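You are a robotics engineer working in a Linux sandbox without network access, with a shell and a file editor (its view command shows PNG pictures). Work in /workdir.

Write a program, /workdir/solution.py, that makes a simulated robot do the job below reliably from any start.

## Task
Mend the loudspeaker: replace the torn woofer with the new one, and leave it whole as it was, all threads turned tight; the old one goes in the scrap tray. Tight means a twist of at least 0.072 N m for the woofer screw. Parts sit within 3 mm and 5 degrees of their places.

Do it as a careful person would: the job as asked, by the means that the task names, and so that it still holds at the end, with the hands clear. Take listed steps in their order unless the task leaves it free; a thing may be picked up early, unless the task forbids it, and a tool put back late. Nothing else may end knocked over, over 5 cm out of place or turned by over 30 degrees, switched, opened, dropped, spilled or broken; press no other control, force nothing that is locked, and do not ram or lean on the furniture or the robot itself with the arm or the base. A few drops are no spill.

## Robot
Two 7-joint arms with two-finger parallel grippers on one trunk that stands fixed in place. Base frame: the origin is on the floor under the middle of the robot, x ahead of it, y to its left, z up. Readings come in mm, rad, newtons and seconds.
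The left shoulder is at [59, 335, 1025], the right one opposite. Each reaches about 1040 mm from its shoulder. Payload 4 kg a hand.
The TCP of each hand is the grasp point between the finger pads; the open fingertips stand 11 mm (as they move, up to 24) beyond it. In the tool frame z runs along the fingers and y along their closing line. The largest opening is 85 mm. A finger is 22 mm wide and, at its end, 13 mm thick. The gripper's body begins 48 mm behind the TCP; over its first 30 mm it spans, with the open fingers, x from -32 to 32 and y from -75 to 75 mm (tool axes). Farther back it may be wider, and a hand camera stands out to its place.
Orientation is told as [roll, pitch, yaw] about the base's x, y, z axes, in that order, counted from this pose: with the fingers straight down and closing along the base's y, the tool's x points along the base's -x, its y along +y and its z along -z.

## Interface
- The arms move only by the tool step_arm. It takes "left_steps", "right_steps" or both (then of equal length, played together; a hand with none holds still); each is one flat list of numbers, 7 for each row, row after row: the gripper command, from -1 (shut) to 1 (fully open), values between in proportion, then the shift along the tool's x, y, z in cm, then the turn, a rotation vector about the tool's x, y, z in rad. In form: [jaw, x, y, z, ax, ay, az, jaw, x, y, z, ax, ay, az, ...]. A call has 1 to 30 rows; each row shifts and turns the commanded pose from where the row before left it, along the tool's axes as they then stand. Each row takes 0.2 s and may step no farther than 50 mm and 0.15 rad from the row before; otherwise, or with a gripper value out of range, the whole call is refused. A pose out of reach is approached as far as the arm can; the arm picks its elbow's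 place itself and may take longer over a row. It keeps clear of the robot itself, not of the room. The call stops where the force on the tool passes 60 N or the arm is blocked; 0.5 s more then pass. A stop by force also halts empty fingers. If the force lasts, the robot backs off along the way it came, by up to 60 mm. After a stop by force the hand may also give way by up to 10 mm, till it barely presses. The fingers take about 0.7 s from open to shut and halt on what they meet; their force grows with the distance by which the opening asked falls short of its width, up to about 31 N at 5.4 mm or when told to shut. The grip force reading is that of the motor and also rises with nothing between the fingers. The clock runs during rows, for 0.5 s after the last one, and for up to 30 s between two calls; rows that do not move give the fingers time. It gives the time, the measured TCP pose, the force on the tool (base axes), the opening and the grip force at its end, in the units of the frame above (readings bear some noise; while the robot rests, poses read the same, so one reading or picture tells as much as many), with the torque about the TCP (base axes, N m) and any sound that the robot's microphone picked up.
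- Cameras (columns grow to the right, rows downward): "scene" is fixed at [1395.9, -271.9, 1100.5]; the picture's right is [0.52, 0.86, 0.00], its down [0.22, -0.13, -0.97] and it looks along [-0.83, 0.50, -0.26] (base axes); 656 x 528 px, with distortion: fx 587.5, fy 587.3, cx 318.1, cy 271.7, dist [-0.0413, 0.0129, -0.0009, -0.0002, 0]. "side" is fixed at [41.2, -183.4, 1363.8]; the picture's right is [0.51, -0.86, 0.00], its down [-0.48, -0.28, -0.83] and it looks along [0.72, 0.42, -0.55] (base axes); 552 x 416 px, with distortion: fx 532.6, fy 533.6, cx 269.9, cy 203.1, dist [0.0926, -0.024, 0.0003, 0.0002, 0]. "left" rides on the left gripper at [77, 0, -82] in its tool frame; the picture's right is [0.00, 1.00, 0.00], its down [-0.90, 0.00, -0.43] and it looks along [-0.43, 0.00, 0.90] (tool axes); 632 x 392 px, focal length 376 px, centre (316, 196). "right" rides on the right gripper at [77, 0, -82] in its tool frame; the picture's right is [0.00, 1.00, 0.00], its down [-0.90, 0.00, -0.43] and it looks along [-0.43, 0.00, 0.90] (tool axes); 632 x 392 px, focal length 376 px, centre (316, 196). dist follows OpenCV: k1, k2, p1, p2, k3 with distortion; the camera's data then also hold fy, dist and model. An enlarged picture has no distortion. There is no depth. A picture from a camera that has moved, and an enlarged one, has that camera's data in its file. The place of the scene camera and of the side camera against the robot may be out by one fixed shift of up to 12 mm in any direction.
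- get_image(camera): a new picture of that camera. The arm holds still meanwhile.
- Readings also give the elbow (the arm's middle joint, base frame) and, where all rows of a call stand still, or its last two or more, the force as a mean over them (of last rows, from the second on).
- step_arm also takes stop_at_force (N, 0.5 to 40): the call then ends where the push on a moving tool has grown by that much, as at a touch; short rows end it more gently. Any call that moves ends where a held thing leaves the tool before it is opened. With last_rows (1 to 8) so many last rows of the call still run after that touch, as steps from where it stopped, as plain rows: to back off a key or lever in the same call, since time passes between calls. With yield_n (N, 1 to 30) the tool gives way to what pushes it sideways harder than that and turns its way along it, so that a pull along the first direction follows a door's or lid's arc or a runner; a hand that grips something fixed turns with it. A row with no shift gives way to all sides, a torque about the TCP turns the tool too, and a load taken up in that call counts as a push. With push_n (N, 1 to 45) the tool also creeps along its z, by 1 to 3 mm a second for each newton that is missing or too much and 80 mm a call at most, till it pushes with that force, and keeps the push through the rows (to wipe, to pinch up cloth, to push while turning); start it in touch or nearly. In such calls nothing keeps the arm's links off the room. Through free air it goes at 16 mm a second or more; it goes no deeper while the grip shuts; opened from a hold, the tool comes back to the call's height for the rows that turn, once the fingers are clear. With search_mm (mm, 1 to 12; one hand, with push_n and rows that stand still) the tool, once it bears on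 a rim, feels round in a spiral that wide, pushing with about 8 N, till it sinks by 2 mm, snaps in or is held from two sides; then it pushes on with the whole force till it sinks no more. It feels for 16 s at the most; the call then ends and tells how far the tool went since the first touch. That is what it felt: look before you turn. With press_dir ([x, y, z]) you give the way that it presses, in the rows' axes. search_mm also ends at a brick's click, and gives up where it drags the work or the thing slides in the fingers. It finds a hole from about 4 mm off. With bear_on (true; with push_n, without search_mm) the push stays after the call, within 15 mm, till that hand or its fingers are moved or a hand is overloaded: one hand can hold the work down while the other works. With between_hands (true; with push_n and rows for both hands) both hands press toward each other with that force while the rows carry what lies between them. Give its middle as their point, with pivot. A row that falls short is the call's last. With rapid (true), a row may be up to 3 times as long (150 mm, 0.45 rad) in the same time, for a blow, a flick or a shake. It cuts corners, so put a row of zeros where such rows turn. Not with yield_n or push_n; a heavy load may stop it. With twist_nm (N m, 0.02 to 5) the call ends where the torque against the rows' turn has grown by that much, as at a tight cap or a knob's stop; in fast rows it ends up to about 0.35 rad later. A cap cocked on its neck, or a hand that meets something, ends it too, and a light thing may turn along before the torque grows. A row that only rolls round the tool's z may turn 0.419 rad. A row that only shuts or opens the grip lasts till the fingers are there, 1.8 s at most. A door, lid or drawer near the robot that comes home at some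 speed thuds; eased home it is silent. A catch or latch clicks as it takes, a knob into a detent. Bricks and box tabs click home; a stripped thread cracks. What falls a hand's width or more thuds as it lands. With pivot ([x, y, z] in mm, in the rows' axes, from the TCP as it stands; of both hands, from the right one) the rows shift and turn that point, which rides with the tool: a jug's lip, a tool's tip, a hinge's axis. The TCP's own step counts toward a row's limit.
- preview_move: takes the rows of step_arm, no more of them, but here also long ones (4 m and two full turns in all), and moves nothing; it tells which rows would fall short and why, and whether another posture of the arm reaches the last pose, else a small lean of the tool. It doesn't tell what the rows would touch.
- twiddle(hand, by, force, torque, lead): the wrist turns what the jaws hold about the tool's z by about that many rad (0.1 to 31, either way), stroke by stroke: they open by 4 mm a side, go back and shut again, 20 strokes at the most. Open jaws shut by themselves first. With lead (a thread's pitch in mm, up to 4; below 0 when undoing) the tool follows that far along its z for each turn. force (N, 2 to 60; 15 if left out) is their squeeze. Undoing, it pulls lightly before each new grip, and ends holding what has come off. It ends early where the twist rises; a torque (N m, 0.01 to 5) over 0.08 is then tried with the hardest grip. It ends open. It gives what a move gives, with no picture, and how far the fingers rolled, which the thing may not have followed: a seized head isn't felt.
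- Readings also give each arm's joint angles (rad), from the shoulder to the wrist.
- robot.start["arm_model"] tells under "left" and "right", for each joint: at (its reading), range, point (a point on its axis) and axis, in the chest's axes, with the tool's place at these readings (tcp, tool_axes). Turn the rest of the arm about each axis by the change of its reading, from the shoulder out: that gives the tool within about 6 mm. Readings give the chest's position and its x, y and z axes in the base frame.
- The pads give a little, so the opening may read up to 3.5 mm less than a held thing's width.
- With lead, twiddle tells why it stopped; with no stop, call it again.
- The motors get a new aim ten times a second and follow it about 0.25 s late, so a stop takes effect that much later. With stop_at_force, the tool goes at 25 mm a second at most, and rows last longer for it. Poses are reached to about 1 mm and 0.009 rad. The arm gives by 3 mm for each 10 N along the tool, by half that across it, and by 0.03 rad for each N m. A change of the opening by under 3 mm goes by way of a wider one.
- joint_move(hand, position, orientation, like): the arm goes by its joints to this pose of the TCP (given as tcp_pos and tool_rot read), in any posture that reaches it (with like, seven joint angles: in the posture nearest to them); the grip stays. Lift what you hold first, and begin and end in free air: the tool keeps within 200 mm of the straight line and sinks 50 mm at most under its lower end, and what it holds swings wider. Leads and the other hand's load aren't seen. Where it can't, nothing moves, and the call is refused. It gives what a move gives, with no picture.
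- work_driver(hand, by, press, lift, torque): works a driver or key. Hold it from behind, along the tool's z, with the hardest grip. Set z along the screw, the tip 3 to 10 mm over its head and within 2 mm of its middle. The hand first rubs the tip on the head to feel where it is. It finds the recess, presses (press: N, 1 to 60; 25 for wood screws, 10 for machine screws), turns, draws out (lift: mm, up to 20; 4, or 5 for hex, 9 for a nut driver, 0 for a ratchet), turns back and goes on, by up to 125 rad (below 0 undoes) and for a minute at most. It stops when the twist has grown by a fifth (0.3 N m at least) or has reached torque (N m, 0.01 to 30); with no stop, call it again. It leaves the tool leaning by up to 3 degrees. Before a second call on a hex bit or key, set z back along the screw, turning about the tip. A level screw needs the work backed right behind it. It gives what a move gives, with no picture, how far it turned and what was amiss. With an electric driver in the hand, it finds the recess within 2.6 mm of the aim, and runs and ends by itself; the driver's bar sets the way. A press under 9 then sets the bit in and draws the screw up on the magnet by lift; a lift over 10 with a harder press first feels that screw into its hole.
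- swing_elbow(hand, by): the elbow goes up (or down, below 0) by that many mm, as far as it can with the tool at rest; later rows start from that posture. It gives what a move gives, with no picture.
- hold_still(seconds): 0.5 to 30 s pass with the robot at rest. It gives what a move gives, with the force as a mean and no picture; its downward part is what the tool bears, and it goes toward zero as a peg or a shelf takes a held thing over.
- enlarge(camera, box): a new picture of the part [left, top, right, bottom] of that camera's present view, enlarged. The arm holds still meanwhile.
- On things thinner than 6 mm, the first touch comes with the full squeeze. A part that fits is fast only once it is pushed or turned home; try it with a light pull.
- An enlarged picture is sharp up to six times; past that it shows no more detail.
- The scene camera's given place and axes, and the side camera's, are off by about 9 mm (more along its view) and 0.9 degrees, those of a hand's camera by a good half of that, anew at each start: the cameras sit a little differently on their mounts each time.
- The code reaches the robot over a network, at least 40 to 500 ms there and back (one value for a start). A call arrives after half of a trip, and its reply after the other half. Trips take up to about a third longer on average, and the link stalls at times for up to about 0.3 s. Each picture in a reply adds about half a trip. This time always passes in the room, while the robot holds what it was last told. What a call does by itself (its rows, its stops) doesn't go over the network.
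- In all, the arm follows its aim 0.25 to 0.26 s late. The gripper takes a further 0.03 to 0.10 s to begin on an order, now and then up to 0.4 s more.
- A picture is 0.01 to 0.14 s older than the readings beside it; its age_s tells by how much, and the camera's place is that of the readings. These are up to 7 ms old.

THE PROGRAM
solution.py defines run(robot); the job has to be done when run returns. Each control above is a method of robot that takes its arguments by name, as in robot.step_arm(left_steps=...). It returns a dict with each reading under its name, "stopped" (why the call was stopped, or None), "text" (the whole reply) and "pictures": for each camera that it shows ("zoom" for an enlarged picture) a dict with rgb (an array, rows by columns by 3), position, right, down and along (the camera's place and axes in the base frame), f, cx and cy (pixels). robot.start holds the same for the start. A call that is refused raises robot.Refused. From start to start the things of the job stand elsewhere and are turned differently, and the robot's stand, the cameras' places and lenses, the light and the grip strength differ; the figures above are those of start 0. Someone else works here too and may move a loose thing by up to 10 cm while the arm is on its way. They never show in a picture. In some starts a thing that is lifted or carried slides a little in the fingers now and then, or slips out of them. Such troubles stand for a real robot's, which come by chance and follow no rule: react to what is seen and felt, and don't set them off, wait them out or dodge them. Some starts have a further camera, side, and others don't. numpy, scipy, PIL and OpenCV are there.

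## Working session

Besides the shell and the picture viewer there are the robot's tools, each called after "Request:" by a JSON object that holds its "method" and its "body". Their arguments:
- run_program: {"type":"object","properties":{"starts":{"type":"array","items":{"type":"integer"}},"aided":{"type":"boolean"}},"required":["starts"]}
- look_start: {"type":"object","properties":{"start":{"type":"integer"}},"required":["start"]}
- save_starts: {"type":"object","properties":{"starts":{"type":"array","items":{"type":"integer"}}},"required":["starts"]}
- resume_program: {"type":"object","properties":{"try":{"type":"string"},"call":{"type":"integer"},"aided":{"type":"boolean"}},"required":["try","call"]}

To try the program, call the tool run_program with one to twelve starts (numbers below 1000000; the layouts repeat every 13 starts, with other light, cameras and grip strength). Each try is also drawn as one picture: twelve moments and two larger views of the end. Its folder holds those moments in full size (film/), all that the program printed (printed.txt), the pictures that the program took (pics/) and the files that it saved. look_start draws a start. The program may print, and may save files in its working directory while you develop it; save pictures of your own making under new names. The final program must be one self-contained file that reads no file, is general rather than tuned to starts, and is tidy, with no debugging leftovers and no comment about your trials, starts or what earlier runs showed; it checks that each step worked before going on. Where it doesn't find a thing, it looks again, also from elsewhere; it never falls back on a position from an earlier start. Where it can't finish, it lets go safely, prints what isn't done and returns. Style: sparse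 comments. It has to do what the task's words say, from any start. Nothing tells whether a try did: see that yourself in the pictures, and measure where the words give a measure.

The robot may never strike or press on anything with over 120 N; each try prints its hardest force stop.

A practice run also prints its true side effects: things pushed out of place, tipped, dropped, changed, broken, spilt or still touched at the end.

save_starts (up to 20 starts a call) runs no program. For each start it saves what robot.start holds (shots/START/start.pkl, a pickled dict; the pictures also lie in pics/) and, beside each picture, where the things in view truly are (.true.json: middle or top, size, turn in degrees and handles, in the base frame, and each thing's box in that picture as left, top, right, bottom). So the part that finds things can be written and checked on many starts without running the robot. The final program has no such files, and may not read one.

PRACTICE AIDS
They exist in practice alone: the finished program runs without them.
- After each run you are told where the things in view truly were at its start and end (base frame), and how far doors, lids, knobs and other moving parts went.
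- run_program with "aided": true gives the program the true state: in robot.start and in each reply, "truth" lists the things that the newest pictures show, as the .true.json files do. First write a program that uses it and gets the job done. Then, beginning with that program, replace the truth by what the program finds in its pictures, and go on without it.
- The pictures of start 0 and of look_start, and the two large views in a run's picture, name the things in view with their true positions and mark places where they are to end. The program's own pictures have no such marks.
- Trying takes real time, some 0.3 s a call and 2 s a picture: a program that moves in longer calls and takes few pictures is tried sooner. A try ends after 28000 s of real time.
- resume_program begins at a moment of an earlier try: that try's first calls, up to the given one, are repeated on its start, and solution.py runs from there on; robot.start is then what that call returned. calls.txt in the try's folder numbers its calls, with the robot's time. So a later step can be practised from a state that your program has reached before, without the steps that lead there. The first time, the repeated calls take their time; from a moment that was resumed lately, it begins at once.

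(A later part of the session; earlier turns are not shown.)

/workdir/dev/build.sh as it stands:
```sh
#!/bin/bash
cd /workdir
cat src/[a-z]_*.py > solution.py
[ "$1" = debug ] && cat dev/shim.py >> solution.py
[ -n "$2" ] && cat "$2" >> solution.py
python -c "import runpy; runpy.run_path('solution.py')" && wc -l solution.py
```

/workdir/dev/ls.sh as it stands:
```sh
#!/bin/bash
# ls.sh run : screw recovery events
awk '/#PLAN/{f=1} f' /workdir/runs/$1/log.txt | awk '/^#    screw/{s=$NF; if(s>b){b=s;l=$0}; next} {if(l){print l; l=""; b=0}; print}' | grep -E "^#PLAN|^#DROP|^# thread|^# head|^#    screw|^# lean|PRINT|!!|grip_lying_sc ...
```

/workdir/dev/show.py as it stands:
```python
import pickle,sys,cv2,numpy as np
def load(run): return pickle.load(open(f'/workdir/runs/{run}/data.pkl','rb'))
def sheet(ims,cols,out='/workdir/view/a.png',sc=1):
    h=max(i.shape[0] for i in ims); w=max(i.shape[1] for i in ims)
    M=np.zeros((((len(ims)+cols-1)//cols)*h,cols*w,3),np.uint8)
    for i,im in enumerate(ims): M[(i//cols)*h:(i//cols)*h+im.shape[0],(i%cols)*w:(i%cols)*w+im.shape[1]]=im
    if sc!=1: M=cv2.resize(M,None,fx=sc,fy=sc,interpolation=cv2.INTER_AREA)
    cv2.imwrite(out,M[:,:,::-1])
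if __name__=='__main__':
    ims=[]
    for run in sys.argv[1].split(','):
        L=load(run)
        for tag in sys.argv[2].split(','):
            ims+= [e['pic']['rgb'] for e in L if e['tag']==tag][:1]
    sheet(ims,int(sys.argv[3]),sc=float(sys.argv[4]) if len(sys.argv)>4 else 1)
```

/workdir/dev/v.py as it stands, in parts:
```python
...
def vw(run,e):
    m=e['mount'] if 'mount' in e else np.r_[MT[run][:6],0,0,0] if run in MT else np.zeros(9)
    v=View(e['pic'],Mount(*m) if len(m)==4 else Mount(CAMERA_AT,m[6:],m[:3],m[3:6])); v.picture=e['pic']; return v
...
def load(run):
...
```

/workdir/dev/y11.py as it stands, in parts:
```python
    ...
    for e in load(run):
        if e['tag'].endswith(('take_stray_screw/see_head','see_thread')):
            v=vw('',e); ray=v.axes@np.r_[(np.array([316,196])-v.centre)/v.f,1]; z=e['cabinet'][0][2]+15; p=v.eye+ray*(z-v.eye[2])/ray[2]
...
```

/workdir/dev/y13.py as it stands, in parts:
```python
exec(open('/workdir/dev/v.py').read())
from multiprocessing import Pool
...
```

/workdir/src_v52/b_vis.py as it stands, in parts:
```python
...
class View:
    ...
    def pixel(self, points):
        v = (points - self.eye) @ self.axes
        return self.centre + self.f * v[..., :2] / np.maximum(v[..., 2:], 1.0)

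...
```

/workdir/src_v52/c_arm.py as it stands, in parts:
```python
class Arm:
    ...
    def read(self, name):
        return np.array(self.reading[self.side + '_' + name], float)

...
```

```bash
cd /workdir; grep -c "#DROP" runs/056_*/log.txt | tr '\n' ' '; echo; for s in 335 336 337; do echo == $s; dev/ls.sh 056_start$s 125 | awk '/#PLAN/{b=""} {b=b"\n"$0} END{print b}' | head -10; done; echo; grep -h "grip_lying_screw l 4 " runs/056_*/log.txt | sed -E 's/.* w ([0-9.]+) .*/\1/' | tr '\n' ' '; python - <<'E'
exec(open('/workdir/dev/v.py').read())
ims=[]
for s,c in (335,(610,11,873)),(336,(615,-37,872)),(337,(600,150,872)):
    L=load('056_start%d'%s); T=[e for e in L if 'take_stray_screw/see_' in e['tag']][-72:]
    T=sorted(T,key=lambda e:np.linalg.norm(vw('',e).pixel(np.array(c,float))-[316,196])/vw('',e).f)[:4]
    for e in T:
        im=cv2.resize(np.array(e['pic']['rgb']),(390,242)); cv2.putText(im,f'{s} {e["n"]} {e["tag"][-6:]}',(4,14),0,0.5,(255,255,0),1); ims.append(im)
sheet(ims,4)
E
```

```text
runs/056_start332/log.txt:6 runs/056_start333/log.txt:6 runs/056_start334/log.txt:5 runs/056_start335/log.txt:1 runs/056_start336/log.txt:2 runs/056_start337/log.txt:2 runs/056_start338/log.txt:5 runs/056_start339/log.txt:3 
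== 335

#PLAN park (-39,39) {screw: [31.50743726909506]}
# head [-0.04 -0.49] true (([0.09,-0.04,0.07]),0,90.0)
 102 174 pick_screw l 5 {saf: 6} [595.7 16.2 898.] w 8.9 j 1.38 2.21 !! [TOUCH]
#DROP screw row 1
# thread [-57. 97.] (([-57.98,110.79]),330,np.float64(0.1)) true (([-26.31,30.95,3.07]),58)
# thread [-57.98 110.79] (([-57.32,113.31]),10,np.float64(0.08)) true (([-26.31,30.95,3.07]),58)
# head None true (([41.88,-59.59,-3.93]),58,-155.0)
# thread [-19. 97.] (([-32.5 ,103.28]),10,np.float64(0.14)) true (([-26.31,30.95,3.07]),58)
# thread [-32.5 103.28] (([-30.85,109.08]),170,np.float64(0.1)) true (([-26.31,30.95,3.07]),58)
== 336

#PLAN park (39,-39) {screw: [95.46377289755351]}
# head [-0.27 0.07] true (([0.48,0.2 ,-0.07]),0,95.0)
 163 288 pick_screw l 5 {saf: 6} [691.4 -28.4 898.1] w 8.9 j 0.85 2.34 !! [TOUCH]
 165 292 pick_screw l 5 {saf: 6} [691.5 -29.8 898.] w 9.4 j 0.03 1.68 !! [TOUCH]
# head [-0.12 -0.15] true (([0.59,0.3 ,-0.07]),0,77.0)
#DROP screw row 3
# thread [57. 97.] (([56.87,110.69]),0,np.float64(0.1)) true (([55.22,136.56,7.93]),0)
# thread [56.87 110.69] (([54.33,117.]),280,np.float64(0.09)) true (([55.22,136.56,7.93]),0)
# head None true (([-6.02,39.14,0.93]),0,-1.0)
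== 337

#PLAN park (39,-39) {screw: [109.36074652750712]}
# head [-0.36 0.23] true (([-0.46,-0.08,0.33]),0,-58.0)
#DROP screw row 3
# thread [57. 97.] (([74. ,95.5]),180,np.float64(0.14)) true (([55.8 ,135.06,8.33]),0)
# thread [74. 95.5] (([73.52,91.85]),180,np.float64(0.11)) true (([49.87,55.22,8.33]),180)
# head None true (([2.19,38.02,1.33]),0,-109.0)
# thread [57. 59.] (([51.6 ,38.44]),180,np.float64(0.13)) true (([49.87,55.22,8.33]),180)
# thread [51.6 38.44] (([53.68,42.24]),350,np.float64(0.14)) true (([49.87,55.22,8.33]),180)
# head None true (([-7.44,-3.13,1.33]),180,40.0)

8.7 8.6 8.9 9.1 8.8 8.7 9.3 9.0 9.1 8.9 9.2 8.8 9.2 9.2 8.6 8.9 9.1 9.0 9.1 8.8 8.9 8.8 8.9 8.8 8.8 0.0 18.0 18.0 8.7 9.1 8.8 8.9 9.2 8.9 8.6 8.7 8.8 8.8 8.8 8.9 
```

View /workdir/view/a.png

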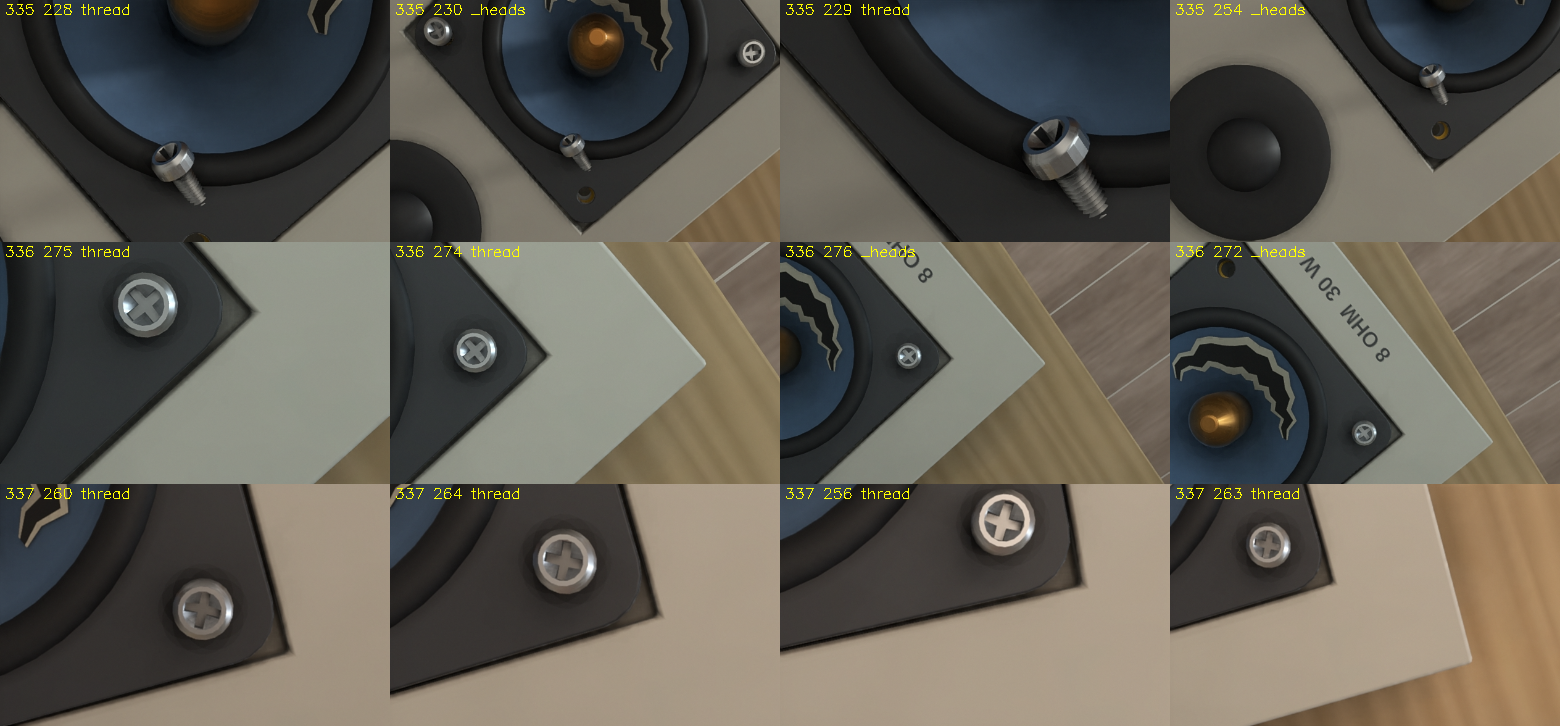

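```bash
cd /workdir; dev/ls.sh 056_start336 125 | awk '/#PLAN/{b=""} {b=b"\n"$0} END{print b}' | grep -oE "\),[0-9]+" | sort | uniq -c; mkdir -p src_v56; cp src/*.py src_v56/; dev/build.sh debug
```

```text
     58 ),0
      4 ),10
      3 ),100
      2 ),110
      1 ),120
      1 ),140
      3 ),160
      1 ),170
     20 ),180
      6 ),190
      1 ),20
      2 ),200
      1 ),250
      1 ),260
      3 ),270
      2 ),280
      1 ),30
      1 ),300
      1 ),320
      3 ),340
      1 ),350
      2 ),70
      2 ),80
      2 ),90
1360 solution.py
```

Request:
{"method": "run_program", "body": {"starts": [158,159,160,161,162,163,164,165,166,167,168,169]}}

```text
start 158: the program ran to its end; ended at 674 s after 365 calls; force stops 0; side effects: none; picture: runs/057_start158/film.png
truly, at the start (base frame, mm): spare loudspeaker middle [627.0, 62.0, 806.0], turned 3.0 degrees; new woofer middle [450.0, 13.0, 773.0], turned 150.0 degrees; woofer screw middle [593.0, -19.0, 867.0], turned 3.0 degrees; woofer screw middle [589.0, 58.0, 867.0], turned 3.0 degrees; woofer screw middle [671.0, -15.0, 867.0], turned 3.0 degrees; woofer screw middle [666.0, 63.0, 867.0], turned 3.0 degrees; torn woofer middle [630.0, 22.0, 853.0], turned 3.0 degrees; scrap tray top [835.0, 25.0, 744.0], turned 0.0 degrees; cross screwdriver middle [423.0, 211.0, 841.0], turned 34.0 degrees; electric cross screwdriver middle [353.0, 166.0, 899.0], turned 34.0 degrees; way bar (green end pushed in: it drives in; red: o middle [350.0, 169.0, 848.0], slid to -5.0 (shut -5.0, open 5.0); electric cross screwdriver shaft middle [353.0, 165.0, 795.0], turned to -0.0 degrees (shut 0.0, open 360.0); tool block middle [388.0, 188.0, 775.0], turned 34.0 degrees
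truly, at the end (base frame, mm): spare loudspeaker middle [627.0, 62.0, 806.0], turned 3.0 degrees; new woofer middle [629.0, 21.0, 853.0], turned -177.0 degrees; woofer screw middle [592.0, -19.0, 867.0], turned -162.0 degrees; woofer screw middle [588.0, 59.0, 867.0], turned -22.0 degrees; woofer screw middle [669.0, -15.0, 867.0], turned 118.0 degrees; woofer screw middle [666.0, 62.0, 867.0], turned 30.0 degrees; torn woofer middle [818.0, 31.0, 777.0], turned 10.0 degrees; electric cross screwdriver middle [356.0, 163.0, 899.0], turned 34.0 degrees; way bar (green end pushed in: it drives in; red: o middle [352.0, 168.0, 849.0], slid to -5.0 (shut -5.0, open 5.0); cross screwdriver middle [423.0, 211.0, 841.0], turned 34.0 degrees; electric cross screwdriver shaft middle [354.0, 164.0, 795.0], turned to 7672.6 degrees (shut 0.0, open 360.0); tool block middle [389.0, 188.0, 775.0], turned 34.0 degrees
truly, parts that move: way bar (green end pushed in: it drives in; red: o slides from -5 (shut) to 5 (open) mm: -5 at the start, -5 to 5 on the way, -5 at the end; electric cross screwdriver shaft turns from 0 (shut) to 360 (open) degrees: -0 at the start, -0 to 16944.8 on the way, 7672.6 at the end
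done: the new woofer is in, its screws are tight and the torn one is in the scrap tray

start 159: the program ran to its end; ended at 797 s after 407 calls; force stops 0; side effects: none; picture: runs/057_start159/film.png
truly, at the start (base frame, mm): spare loudspeaker middle [682.0, 142.0, 806.0], turned 0.0 degrees; new woofer middle [503.0, 65.0, 773.0], turned -152.0 degrees; woofer screw middle [643.0, 63.0, 867.0], turned 0.0 degrees; woofer screw middle [643.0, 141.0, 867.0], turned 0.0 degrees; woofer screw middle [721.0, 63.0, 867.0], turned 0.0 degrees; woofer screw middle [721.0, 141.0, 867.0], turned 0.0 degrees; torn woofer middle [682.0, 102.0, 853.0], turned 0.0 degrees; scrap tray top [885.0, 75.0, 744.0], turned 0.0 degrees; electric cross screwdriver middle [439.0, 231.0, 899.0], turned 22.0 degrees; cross screwdriver middle [517.0, 261.0, 841.0], turned 22.0 degrees; way bar (green end pushed in: it drives in; red: o middle [438.0, 236.0, 848.0], slid to -5.0 (shut -5.0, open 5.0); electric cross screwdriver shaft middle [439.0, 231.0, 795.0], turned to -0.0 degrees (shut 0.0, open 360.0); tool block middle [479.0, 246.0, 775.0], turned 22.0 degrees
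truly, at the end (base frame, mm): spare loudspeaker middle [682.0, 142.0, 806.0], turned 0.0 degrees; new woofer middle [682.0, 102.0, 853.0], turned 180.0 degrees; woofer screw middle [642.0, 63.0, 867.0], turned -121.0 degrees; woofer screw middle [643.0, 141.0, 867.0], turned -37.0 degrees; woofer screw middle [720.0, 62.0, 867.0], turned 87.0 degrees; woofer screw middle [721.0, 140.0, 867.0], turned 31.0 degrees; torn woofer middle [867.0, 80.0, 777.0], turned 1.0 degrees; scrap tray top [885.0, 75.0, 744.0], turned 0.0 degrees; electric cross screwdriver middle [440.0, 231.0, 899.0], turned 21.0 degrees; way bar (green end pushed in: it drives in; red: o middle [438.0, 236.0, 848.0], slid to -5.0 (shut -5.0, open 5.0); cross screwdriver middle [517.0, 261.0, 841.0], turned 22.0 degrees; electric cross screwdriver shaft middle [439.0, 231.0, 795.0], turned to 7190.4 degrees (shut 0.0, open 360.0); tool block middle [479.0, 246.0, 775.0], turned 22.0 degrees
truly, parts that move: way bar (green end pushed in: it drives in; red: o slides from -5 (shut) to 5 (open) mm: -5 at the start, -5 to 5 on the way, -5 at the end; electric cross screwdriver shaft turns from 0 (shut) to 360 (open) degrees: -0 at the start, -0.2 to 16588.1 on the way, 7190.4 at the end
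done: the new woofer is in, its screws are tight and the torn one is in the scrap tray

start 160: the program ran to its end; ended at 728 s after 460 calls; force stops 0; side effects: none; picture: runs/057_start160/film.png
truly, at the start (base frame, mm): spare loudspeaker middle [633.0, 41.0, 806.0], turned -10.0 degrees; new woofer middle [409.0, -37.0, 773.0], turned -136.0 degrees; woofer screw middle [581.0, -30.0, 867.0], turned -10.0 degrees; woofer screw middle [594.0, 47.0, 867.0], turned -10.0 degrees; woofer screw middle [658.0, -43.0, 867.0], turned -10.0 degrees; woofer screw middle [671.0, 34.0, 867.0], turned -10.0 degrees; torn woofer middle [626.0, 2.0, 853.0], turned -10.0 degrees; scrap tray top [835.0, -25.0, 744.0], turned 0.0 degrees; electric cross screwdriver middle [380.0, 166.0, 899.0], turned -2.0 degrees; cross screwdriver middle [463.0, 161.0, 841.0], turned -2.0 degrees; way bar (green end pushed in: it drives in; red: o middle [380.0, 170.0, 848.0], slid to -5.0 (shut -5.0, open 5.0); electric cross screwdriver shaft middle [380.0, 165.0, 795.0], turned to -0.0 degrees (shut 0.0, open 360.0); tool block middle [422.0, 163.0, 775.0], turned -2.0 degrees
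truly, at the end (base frame, mm): spare loudspeaker middle [632.0, 41.0, 806.0], turned -10.0 degrees; new woofer middle [625.0, 1.0, 853.0], turned -100.0 degrees; woofer screw middle [580.0, -30.0, 867.0], turned 157.0 degrees; woofer screw middle [656.0, -44.0, 867.0], turned 10.0 degrees; woofer screw middle [670.0, 33.0, 867.0], turned -149.0 degrees; torn woofer middle [819.0, -17.0, 777.0], turned -6.0 degrees; scrap tray top [835.0, -25.0, 744.0], turned 0.0 degrees; electric cross screwdriver middle [382.0, 164.0, 899.0], turned -2.0 degrees; way bar (green end pushed in: it drives in; red: o middle [381.0, 169.0, 848.0], slid to -5.0 (shut -5.0, open 5.0); cross screwdriver middle [464.0, 160.0, 841.0], turned -2.0 degrees; electric cross screwdriver shaft middle [381.0, 165.0, 795.0], turned to 7555.6 degrees (shut 0.0, open 360.0); tool block middle [423.0, 163.0, 775.0], turned -2.0 degrees
truly, parts that move: way bar (green end pushed in: it drives in; red: o slides from -5 (shut) to 5 (open) mm: -5 at the start, -5 to 5 on the way, -5 at the end; electric cross screwdriver shaft turns from 0 (shut) to 360 (open) degrees: -0 at the start, -0 to 16800.2 on the way, 7555.6 at the end
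done: the new woofer is in, its screws are tight and the torn one is in the scrap tray

start 161: the program ran to its end; ended at 651 s after 377 calls; force stops 0; side effects: none; picture: runs/057_start161/film.png
truly, at the start (base frame, mm): spare loudspeaker middle [567.0, -24.0, 806.0], turned -2.0 degrees; new woofer middle [325.0, -67.0, 773.0], turned -56.0 degrees; woofer screw middle [526.0, -102.0, 867.0], turned -2.0 degrees; woofer screw middle [528.0, -24.0, 867.0], turned -2.0 degrees; woofer screw middle [604.0, -105.0, 867.0], turned -2.0 degrees; woofer screw middle [606.0, -27.0, 867.0], turned -2.0 degrees; torn woofer middle [566.0, -64.0, 853.0], turned -2.0 degrees; scrap tray top [785.0, -75.0, 744.0], turned 0.0 degrees; cross screwdriver middle [379.0, 96.0, 841.0], turned -22.0 degrees; electric cross screwdriver middle [302.0, 128.0, 899.0], turned -22.0 degrees; way bar (green end pushed in: it drives in; red: o middle [304.0, 133.0, 848.0], slid to -5.0 (shut -5.0, open 5.0); electric cross screwdriver shaft middle [302.0, 128.0, 795.0], turned to -0.0 degrees (shut 0.0, open 360.0); tool block middle [341.0, 112.0, 775.0], turned -22.0 degrees; leaflet middle [692.0, 236.0, 873.0], turned -7.0 degrees
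truly, at the end (base frame, mm): spare loudspeaker middle [567.0, -25.0, 806.0], turned -2.0 degrees; new woofer middle [565.0, -65.0, 853.0], turned -92.0 degrees; woofer screw middle [525.0, -103.0, 867.0], turned -57.0 degrees; woofer screw middle [528.0, -25.0, 867.0], turned 89.0 degrees; woofer screw middle [603.0, -105.0, 867.0], turned 127.0 degrees; woofer screw middle [606.0, -27.0, 867.0], turned -25.0 degrees; torn woofer middle [770.0, -67.0, 777.0], turned 13.0 degrees; scrap tray top [785.0, -75.0, 744.0], turned 0.0 degrees; electric cross screwdriver middle [303.0, 127.0, 899.0], turned -22.0 degrees; way bar (green end pushed in: it drives in; red: o middle [304.0, 132.0, 848.0], slid to -5.0 (shut -5.0, open 5.0); cross screwdriver middle [381.0, 97.0, 841.0], turned -22.0 degrees; electric cross screwdriver shaft middle [302.0, 128.0, 795.0], turned to 6722.5 degrees (shut 0.0, open 360.0); tool block middle [341.0, 112.0, 775.0], turned -22.0 degrees
truly, parts that move: way bar (green end pushed in: it drives in; red: o slides from -5 (shut) to 5 (open) mm: -5 at the start, -5 to 5 on the way, -5 at the end; electric cross screwdriver shaft turns from 0 (shut) to 360 (open) degrees: -0 at the start, -0.5 to 16054.6 on the way, 6722.5 at the end
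done: the new woofer is in, its screws are tight and the torn one is in the scrap tray

start 162: the program ran to its end; ended at 712 s after 433 calls; force stops 0; side effects: none; picture: runs/057_start162/film.png
truly, at the start (base frame, mm): spare loudspeaker middle [639.0, 80.0, 806.0], turned 0.0 degrees; new woofer middle [441.0, 21.0, 773.0], turned -177.0 degrees; woofer screw middle [600.0, 1.0, 867.0], turned 0.0 degrees; woofer screw middle [600.0, 79.0, 867.0], turned 0.0 degrees; woofer screw middle [678.0, 1.0, 867.0], turned 0.0 degrees; woofer screw middle [678.0, 79.0, 867.0], turned 0.0 degrees; torn woofer middle [639.0, 40.0, 853.0], turned 0.0 degrees; scrap tray top [835.0, 25.0, 744.0], turned 0.0 degrees; electric cross screwdriver middle [379.0, 214.0, 899.0], turned -16.0 degrees; cross screwdriver middle [459.0, 191.0, 841.0], turned -16.0 degrees; way bar (green end pushed in: it drives in; red: o middle [380.0, 219.0, 848.0], slid to -5.0 (shut -5.0, open 5.0); electric cross screwdriver shaft middle [378.0, 214.0, 795.0], turned to -0.0 degrees (shut 0.0, open 360.0); tool block middle [419.0, 202.0, 775.0], turned -16.0 degrees; leaflet middle [731.0, 419.0, 873.0], turned -9.0 degrees
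truly, at the end (base frame, mm): spare loudspeaker middle [639.0, 80.0, 806.0], turned 0.0 degrees; new woofer middle [639.0, 40.0, 853.0], turned 180.0 degrees; woofer screw middle [600.0, 1.0, 867.0], turned -139.0 degrees; woofer screw middle [600.0, 79.0, 867.0], turned 87.0 degrees; woofer screw middle [678.0, 1.0, 867.0], turned 173.0 degrees; woofer screw middle [678.0, 79.0, 867.0], turned -24.0 degrees; torn woofer middle [820.0, 33.0, 777.0], turned 4.0 degrees; electric cross screwdriver middle [379.0, 215.0, 899.0], turned -15.0 degrees; way bar (green end pushed in: it drives in; red: o middle [380.0, 219.0, 848.0], slid to -5.0 (shut -5.0, open 5.0); cross screwdriver middle [459.0, 189.0, 841.0], turned -16.0 degrees; electric cross screwdriver shaft middle [378.0, 213.0, 795.0], turned to 6437.9 degrees (shut 0.0, open 360.0); tool block middle [420.0, 201.0, 775.0], turned -16.0 degrees
truly, parts that move: way bar (green end pushed in: it drives in; red: o slides from -5 (shut) to 5 (open) mm: -5 at the start, -5 to 5 on the way, -5 at the end; electric cross screwdriver shaft turns from 0 (shut) to 360 (open) degrees: -0 at the start, -0 to 16044.9 on the way, 6437.9 at the end
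done: the new woofer is in, its screws are tight and the torn one is in the scrap tray

start 163: the program ran to its end; ended at 626 s after 387 calls; force stops 0; side effects: none; picture: runs/057_start163/film.png
truly, at the start (base frame, mm): spare loudspeaker middle [628.0, 111.0, 806.0], turned -5.0 degrees; new woofer middle [397.0, 51.0, 773.0], turned -85.0 degrees; woofer screw middle [583.0, 35.0, 867.0], turned -5.0 degrees; woofer screw middle [589.0, 113.0, 867.0], turned -5.0 degrees; woofer screw middle [660.0, 29.0, 867.0], turned -5.0 degrees; woofer screw middle [667.0, 107.0, 867.0], turned -5.0 degrees; torn woofer middle [625.0, 71.0, 853.0], turned -5.0 degrees; scrap tray top [835.0, 75.0, 744.0], turned 0.0 degrees; cross screwdriver middle [443.0, 227.0, 841.0], turned -14.0 degrees; electric cross screwdriver middle [362.0, 248.0, 899.0], turned -14.0 degrees; way bar (green end pushed in: it drives in; red: o middle [363.0, 252.0, 848.0], slid to -5.0 (shut -5.0, open 5.0); electric cross screwdriver shaft middle [362.0, 247.0, 795.0], turned to -0.0 degrees (shut 0.0, open 360.0); tool block middle [403.0, 237.0, 775.0], turned -14.0 degrees; leaflet middle [762.0, 408.0, 873.0], turned -7.0 degrees
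truly, at the end (base frame, mm): spare loudspeaker middle [628.0, 110.0, 806.0], turned -5.0 degrees; new woofer middle [624.0, 70.0, 853.0], turned -95.0 degrees; woofer screw middle [582.0, 35.0, 867.0], turned -136.0 degrees; woofer screw middle [589.0, 113.0, 867.0], turned -11.0 degrees; woofer screw middle [660.0, 28.0, 867.0], turned 154.0 degrees; woofer screw middle [666.0, 106.0, 867.0], turned -111.0 degrees; torn woofer middle [818.0, 79.0, 777.0], turned -1.0 degrees; scrap tray top [835.0, 75.0, 744.0], turned 0.0 degrees; electric cross screwdriver middle [364.0, 246.0, 899.0], turned -14.0 degrees; way bar (green end pushed in: it drives in; red: o middle [365.0, 251.0, 848.0], slid to -5.0 (shut -5.0, open 5.0); cross screwdriver middle [443.0, 226.0, 841.0], turned -14.0 degrees; electric cross screwdriver shaft middle [363.0, 247.0, 795.0], turned to 6207.4 degrees (shut 0.0, open 360.0); tool block middle [404.0, 236.0, 775.0], turned -14.0 degrees
truly, parts that move: way bar (green end pushed in: it drives in; red: o slides from -5 (shut) to 5 (open) mm: -5 at the start, -5 to 5 on the way, -5 at the end; electric cross screwdriver shaft turns from 0 (shut) to 360 (open) degrees: -0 at the start, -0 to 15505 on the way, 6207.4 at the end
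done: the new woofer is in, its screws are tight and the torn one is in the scrap tray

start 164: the program ran to its end; ended at 638 s after 374 calls; force stops 0; side effects: none; picture: runs/057_start164/film.png
truly, at the start (base frame, mm): spare loudspeaker middle [634.0, 77.0, 806.0], turned -10.0 degrees; new woofer middle [408.0, 4.0, 773.0], turned 174.0 degrees; woofer screw middle [583.0, 5.0, 867.0], turned -10.0 degrees; woofer screw middle [596.0, 82.0, 867.0], turned -10.0 degrees; woofer screw middle [660.0, -8.0, 867.0], turned -10.0 degrees; woofer screw middle [673.0, 69.0, 867.0], turned -10.0 degrees; torn woofer middle [628.0, 37.0, 853.0], turned -10.0 degrees; scrap tray top [835.0, 25.0, 744.0], turned 0.0 degrees; electric cross screwdriver middle [376.0, 206.0, 899.0], turned 26.0 degrees; cross screwdriver middle [451.0, 242.0, 841.0], turned 26.0 degrees; way bar (green end pushed in: it drives in; red: o middle [374.0, 210.0, 848.0], slid to -5.0 (shut -5.0, open 5.0); electric cross screwdriver shaft middle [376.0, 205.0, 795.0], turned to -0.0 degrees (shut 0.0, open 360.0); tool block middle [414.0, 224.0, 775.0], turned 26.0 degrees
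truly, at the end (base frame, mm): spare loudspeaker middle [633.0, 77.0, 806.0], turned -10.0 degrees; new woofer middle [626.0, 38.0, 853.0], turned 170.0 degrees; woofer screw middle [580.0, 6.0, 867.0], turned 137.0 degrees; woofer screw middle [594.0, 83.0, 867.0], turned -104.0 degrees; woofer screw middle [657.0, -8.0, 867.0], turned 147.0 degrees; woofer screw middle [671.0, 69.0, 867.0], turned -92.0 degrees; torn woofer middle [818.0, 31.0, 777.0], turned -5.0 degrees; scrap tray top [835.0, 25.0, 744.0], turned 0.0 degrees; electric cross screwdriver middle [376.0, 206.0, 899.0], turned 26.0 degrees; way bar (green end pushed in: it drives in; red: o middle [373.0, 210.0, 848.0], slid to -5.0 (shut -5.0, open 5.0); cross screwdriver middle [451.0, 243.0, 841.0], turned 26.0 degrees; electric cross screwdriver shaft middle [376.0, 206.0, 795.0], turned to 6698.8 degrees (shut 0.0, open 360.0); tool block middle [414.0, 224.0, 775.0], turned 26.0 degrees
truly, parts that move: way bar (green end pushed in: it drives in; red: o slides from -5 (shut) to 5 (open) mm: -5 at the start, -5 to 5 on the way, -5 at the end; electric cross screwdriver shaft turns from 0 (shut) to 360 (open) degrees: -0 at the start, -0.5 to 16058 on the way, 6698.8 at the end
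done: the new woofer is in, its screws are tight and the torn one is in the scrap tray

start 165: the program ran to its end; ended at 647 s after 397 calls; force stops 0; side effects: none; picture: runs/057_start165/film.png
truly, at the start (base frame, mm): spare loudspeaker middle [640.0, 227.0, 806.0], turned -5.0 degrees; new woofer middle [401.0, 87.0, 773.0], turned 69.0 degrees; woofer screw middle [594.0, 152.0, 867.0], turned -5.0 degrees; woofer screw middle [601.0, 229.0, 867.0], turned -5.0 degrees; woofer screw middle [672.0, 145.0, 867.0], turned -5.0 degrees; woofer screw middle [679.0, 222.0, 867.0], turned -5.0 degrees; torn woofer middle [637.0, 187.0, 853.0], turned -5.0 degrees; scrap tray top [835.0, 125.0, 744.0], turned 0.0 degrees; electric cross screwdriver middle [345.0, 206.0, 899.0], turned -1.0 degrees; cross screwdriver middle [429.0, 204.0, 841.0], turned -1.0 degrees; way bar (green end pushed in: it drives in; red: o middle [345.0, 211.0, 848.0], slid to -5.0 (shut -5.0, open 5.0); electric cross screwdriver shaft middle [345.0, 205.0, 795.0], turned to -0.0 degrees (shut 0.0, open 360.0); tool block middle [388.0, 204.0, 775.0], turned -1.0 degrees; leaflet middle [672.0, 508.0, 873.0], turned 11.0 degrees
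truly, at the end (base frame, mm): spare loudspeaker middle [639.0, 227.0, 806.0], turned -6.0 degrees; new woofer middle [635.0, 187.0, 853.0], turned 85.0 degrees; woofer screw middle [670.0, 144.0, 867.0], turned 14.0 degrees; torn woofer middle [818.0, 129.0, 777.0], turned -5.0 degrees; scrap tray top [835.0, 125.0, 744.0], turned 0.0 degrees; electric cross screwdriver middle [348.0, 210.0, 899.0], turned -2.0 degrees; way bar (green end pushed in: it drives in; red: o middle [346.0, 214.0, 848.0], slid to -5.0 (shut -5.0, open 5.0); cross screwdriver middle [428.0, 204.0, 841.0], turned -2.0 degrees; electric cross screwdriver shaft middle [345.0, 208.0, 795.0], turned to 6908.1 degrees (shut 0.0, open 360.0); tool block middle [387.0, 206.0, 775.0], turned -2.0 degrees
truly, parts that move: way bar (green end pushed in: it drives in; red: o slides from -5 (shut) to 5 (open) mm: -5 at the start, -5 to 5 on the way, -5 at the end; electric cross screwdriver shaft turns from 0 (shut) to 360 (open) degrees: -0 at the start, -0.1 to 16050.5 on the way, 6908.1 at the end
done: the new woofer is in, its screws are tight and the torn one is in the scrap tray

start 166: the program ran to its end; ended at 748 s after 378 calls; force stops 0; side effects: none; picture: runs/057_start166/film.png
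truly, at the start (base frame, mm): spare loudspeaker middle [634.0, 25.0, 806.0], turned 10.0 degrees; new woofer middle [376.0, -28.0, 773.0], turned -70.0 degrees; woofer screw middle [610.0, -60.0, 867.0], turned 10.0 degrees; woofer screw middle [596.0, 17.0, 867.0], turned 10.0 degrees; woofer screw middle [687.0, -46.0, 867.0], turned 10.0 degrees; woofer screw middle [673.0, 31.0, 867.0], turned 10.0 degrees; torn woofer middle [641.0, -15.0, 853.0], turned 10.0 degrees; scrap tray top [835.0, -25.0, 744.0], turned 0.0 degrees; electric cross screwdriver middle [379.0, 178.0, 899.0], turned -16.0 degrees; cross screwdriver middle [459.0, 154.0, 841.0], turned -16.0 degrees; way bar (green end pushed in: it drives in; red: o middle [380.0, 183.0, 848.0], slid to -5.0 (shut -5.0, open 5.0); electric cross screwdriver shaft middle [379.0, 178.0, 795.0], turned to -0.0 degrees (shut 0.0, open 360.0); tool block middle [419.0, 166.0, 775.0], turned -16.0 degrees
truly, at the end (base frame, mm): spare loudspeaker middle [634.0, 25.0, 806.0], turned 10.0 degrees; new woofer middle [641.0, -14.0, 853.0], turned -80.0 degrees; woofer screw middle [609.0, -60.0, 867.0], turned -119.0 degrees; woofer screw middle [596.0, 17.0, 867.0], turned 14.0 degrees; woofer screw middle [686.0, -46.0, 867.0], turned 14.0 degrees; woofer screw middle [673.0, 30.0, 867.0], turned 178.0 degrees; torn woofer middle [821.0, -19.0, 777.0], turned 17.0 degrees; scrap tray top [835.0, -25.0, 744.0], turned 0.0 degrees; electric cross screwdriver middle [380.0, 175.0, 899.0], turned -16.0 degrees; way bar (green end pushed in: it drives in; red: o middle [381.0, 181.0, 849.0], slid to -5.0 (shut -5.0, open 5.0); cross screwdriver middle [460.0, 156.0, 841.0], turned -16.0 degrees; electric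 cross screwdriver shaft middle [379.0, 178.0, 795.0], turned to 8266.0 degrees (shut 0.0, open 360.0); tool block middle [420.0, 166.0, 775.0], turned -16.0 degrees
truly, parts that move: way bar (green end pushed in: it drives in; red: o slides from -5 (shut) to 5 (open) mm: -5 at the start, -5 to 5 on the way, -5 at the end; electric cross screwdriver shaft turns from 0 (shut) to 360 (open) degrees: -0 at the start, -0 to 17617 on the way, 8266 at the end
done: the new woofer is in, its screws are tight and the torn one is in the scrap tray

start 167: the program ran to its end; ended at 542 s after 351 calls; force stops 0; side effects: none; picture: runs/057_start167/film.png
truly, at the start (base frame, mm): spare loudspeaker middle [646.0, 46.0, 806.0], turned 6.0 degrees; new woofer middle [379.0, -31.0, 773.0], turned 40.0 degrees; woofer screw middle [615.0, -37.0, 867.0], turned 6.0 degrees; woofer screw middle [607.0, 41.0, 867.0], turned 6.0 degrees; woofer screw middle [693.0, -28.0, 867.0], turned 6.0 degrees; woofer screw middle [685.0, 49.0, 867.0], turned 6.0 degrees; torn woofer middle [650.0, 6.0, 853.0], turned 6.0 degrees; scrap tray top [835.0, 25.0, 744.0], turned 0.0 degrees; electric cross screwdriver middle [350.0, 110.0, 899.0], turned 25.0 degrees; cross screwdriver middle [426.0, 144.0, 841.0], turned 25.0 degrees; way bar (green end pushed in: it drives in; red: o middle [348.0, 114.0, 848.0], slid to -5.0 (shut -5.0, open 5.0); electric cross screwdriver shaft middle [351.0, 109.0, 795.0], turned to -0.0 degrees (shut 0.0, open 360.0); tool block middle [389.0, 127.0, 775.0], turned 25.0 degrees
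truly, at the end (base frame, mm): spare loudspeaker middle [646.0, 46.0, 806.0], turned 6.0 degrees; new woofer middle [650.0, 6.0, 853.0], turned 6.0 degrees; woofer screw middle [615.0, -37.0, 872.0], turned -128.0 degrees; woofer screw middle [581.0, 135.0, 878.0], turned 102.0 degrees; woofer screw middle [693.0, -26.0, 873.0], turned 136.0 degrees; woofer screw middle [692.0, 146.0, 878.0], turned 22.0 degrees; torn woofer middle [819.0, 34.0, 777.0], turned 14.0 degrees; scrap tray top [835.0, 25.0, 744.0], turned 0.0 degrees; scrap tray middle [835.0, 25.0, 755.0], turned 0.0 degrees; cross screwdriver middle [426.0, 143.0, 841.0], turned 25.0 degrees; screw stand middle [859.0, 157.0, 746.0], turned 2.0 degrees; electric cross screwdriver middle [352.0, 111.0, 899.0], turned 25.0 degrees; way bar (green end pushed in: it drives in; red: o middle [348.0, 115.0, 848.0], slid to -5.0 (shut -5.0, open 5.0); tool block middle [388.0, 127.0, 775.0], turned 25.0 degrees; electric cross screwdriver shaft middle [350.0, 109.0, 795.0], turned to 18065.9 degrees (shut 0.0, open 360.0)
truly, parts that move: way bar (green end pushed in: it drives in; red: o slides from -5 (shut) to 5 (open) mm: -5 at the start, -5 to -5 on the way, -5 at the end; electric cross screwdriver shaft turns from 0 (shut) to 360 (open) degrees: -0 at the start, -0.2 to 18065.9 on the way, 18065.9 at the end
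stopped: a screw did not go into its hole. Not done: put in screws, tighten screws, put back driver

start 168: the program ran to its end; ended at 851 s after 517 calls; force stops 0; side effects: none; picture: runs/057_start168/film.png
truly, at the start (base frame, mm): spare loudspeaker middle [646.0, 226.0, 806.0], turned -5.0 degrees; new woofer middle [409.0, 104.0, 773.0], turned -173.0 degrees; woofer screw middle [600.0, 150.0, 867.0], turned -5.0 degrees; woofer screw middle [607.0, 228.0, 867.0], turned -5.0 degrees; woofer screw middle [677.0, 143.0, 867.0], turned -5.0 degrees; woofer screw middle [684.0, 221.0, 867.0], turned -5.0 degrees; torn woofer middle [642.0, 186.0, 853.0], turned -5.0 degrees; scrap tray top [835.0, 125.0, 744.0], turned 0.0 degrees; electric cross screwdriver middle [353.0, 263.0, 899.0], turned 15.0 degrees; cross screwdriver middle [434.0, 284.0, 841.0], turned 15.0 degrees; way bar (green end pushed in: it drives in; red: o middle [352.0, 268.0, 848.0], slid to -5.0 (shut -5.0, open 5.0); electric cross screwdriver shaft middle [353.0, 262.0, 795.0], turned to -0.0 degrees (shut 0.0, open 360.0); tool block middle [394.0, 273.0, 775.0], turned 15.0 degrees
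truly, at the end (base frame, mm): spare loudspeaker middle [645.0, 225.0, 806.0], turned -6.0 degrees; new woofer middle [642.0, 186.0, 853.0], turned 175.0 degrees; woofer screw middle [598.0, 150.0, 867.0], turned -105.0 degrees; woofer screw middle [606.0, 228.0, 867.0], turned 108.0 degrees; woofer screw middle [676.0, 143.0, 867.0], turned 148.0 degrees; woofer screw middle [684.0, 220.0, 867.0], turned -40.0 degrees; torn woofer middle [818.0, 129.0, 777.0], turned -6.0 degrees; scrap tray top [835.0, 125.0, 744.0], turned 0.0 degrees; electric cross screwdriver middle [353.0, 265.0, 899.0], turned 16.0 degrees; way bar (green end pushed in: it drives in; red: o middle [352.0, 269.0, 848.0], slid to -5.0 (shut -5.0, open 5.0); cross screwdriver middle [434.0, 285.0, 841.0], turned 15.0 degrees; electric cross screwdriver shaft middle [354.0, 263.0, 795.0], turned to 7444.5 degrees (shut 0.0, open 360.0); tool block middle [394.0, 274.0, 775.0], turned 15.0 degrees
truly, parts that move: way bar (green end pushed in: it drives in; red: o slides from -5 (shut) to 5 (open) mm: -5 at the start, -5 to 5 on the way, -5 at the end; electric cross screwdriver shaft turns from 0 (shut) to 360 (open) degrees: -0 at the start, -0 to 16609.4 on the way, 7444.5 at the end
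done: the new woofer is in, its screws are tight and the torn one is in the scrap tray

start 169: the program ran to its end; ended at 647 s after 393 calls; force stops 0; side effects: none; picture: runs/057_start169/film.png
truly, at the start (base frame, mm): spare loudspeaker middle [666.0, 184.0, 806.0], turned 2.0 degrees; new woofer middle [462.0, 99.0, 773.0], turned -99.0 degrees; woofer screw middle [630.0, 104.0, 867.0], turned 2.0 degrees; woofer screw middle [627.0, 182.0, 867.0], turned 2.0 degrees; woofer screw middle [708.0, 106.0, 867.0], turned 2.0 degrees; woofer screw middle [705.0, 184.0, 867.0], turned 2.0 degrees; torn woofer middle [667.0, 144.0, 853.0], turned 2.0 degrees; scrap tray top [885.0, 125.0, 744.0], turned 0.0 degrees; electric cross screwdriver middle [426.0, 289.0, 899.0], turned -8.0 degrees; cross screwdriver middle [509.0, 276.0, 841.0], turned -8.0 degrees; electric cross screwdriver shaft middle [426.0, 288.0, 795.0], turned to -0.0 degrees (shut 0.0, open 360.0); tool block middle [468.0, 282.0, 775.0], turned -8.0 degrees; leaflet middle [777.0, 476.0, 873.0], turned 5.0 degrees
truly, at the end (base frame, mm): spare loudspeaker middle [665.0, 184.0, 806.0], turned 1.0 degrees; new woofer middle [667.0, 144.0, 853.0], turned -89.0 degrees; woofer screw middle [628.0, 104.0, 867.0], turned -138.0 degrees; woofer screw middle [626.0, 182.0, 867.0], turned -87.0 degrees; woofer screw middle [706.0, 106.0, 867.0], turned 73.0 degrees; woofer screw middle [704.0, 184.0, 867.0], turned 1.0 degrees; torn woofer middle [867.0, 129.0, 777.0], turned 4.0 degrees; scrap tray top [885.0, 125.0, 744.0], turned 0.0 degrees; electric cross screwdriver middle [427.0, 286.0, 899.0], turned -7.0 degrees; way bar (green end pushed in: it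 drives in; red: o middle [427.0, 292.0, 849.0], slid to -5.0 (shut -5.0, open 5.0); cross screwdriver middle [509.0, 277.0, 841.0], turned -8.0 degrees; electric cross screwdriver shaft middle [426.0, 288.0, 795.0], turned to 5795.3 degrees (shut 0.0, open 360.0); tool block middle [468.0, 282.0, 775.0], turned -8.0 degrees; leaflet middle [777.0, 476.0, 873.0], turned 5.0 degrees
truly, parts that move: electric cross screwdriver shaft turns from 0 (shut) to 360 (open) degrees: -0 at the start, -0 to 15339.5 on the way, 5795.3 at the end; way bar (green end pushed in: it drives in; red: o slides from -5 (shut) to 5 (open) mm: -5 at the start, -5 to 5 on the way, -5 at the end
done: the new woofer is in, its screws are tight and the torn one is in the scrap tray
```

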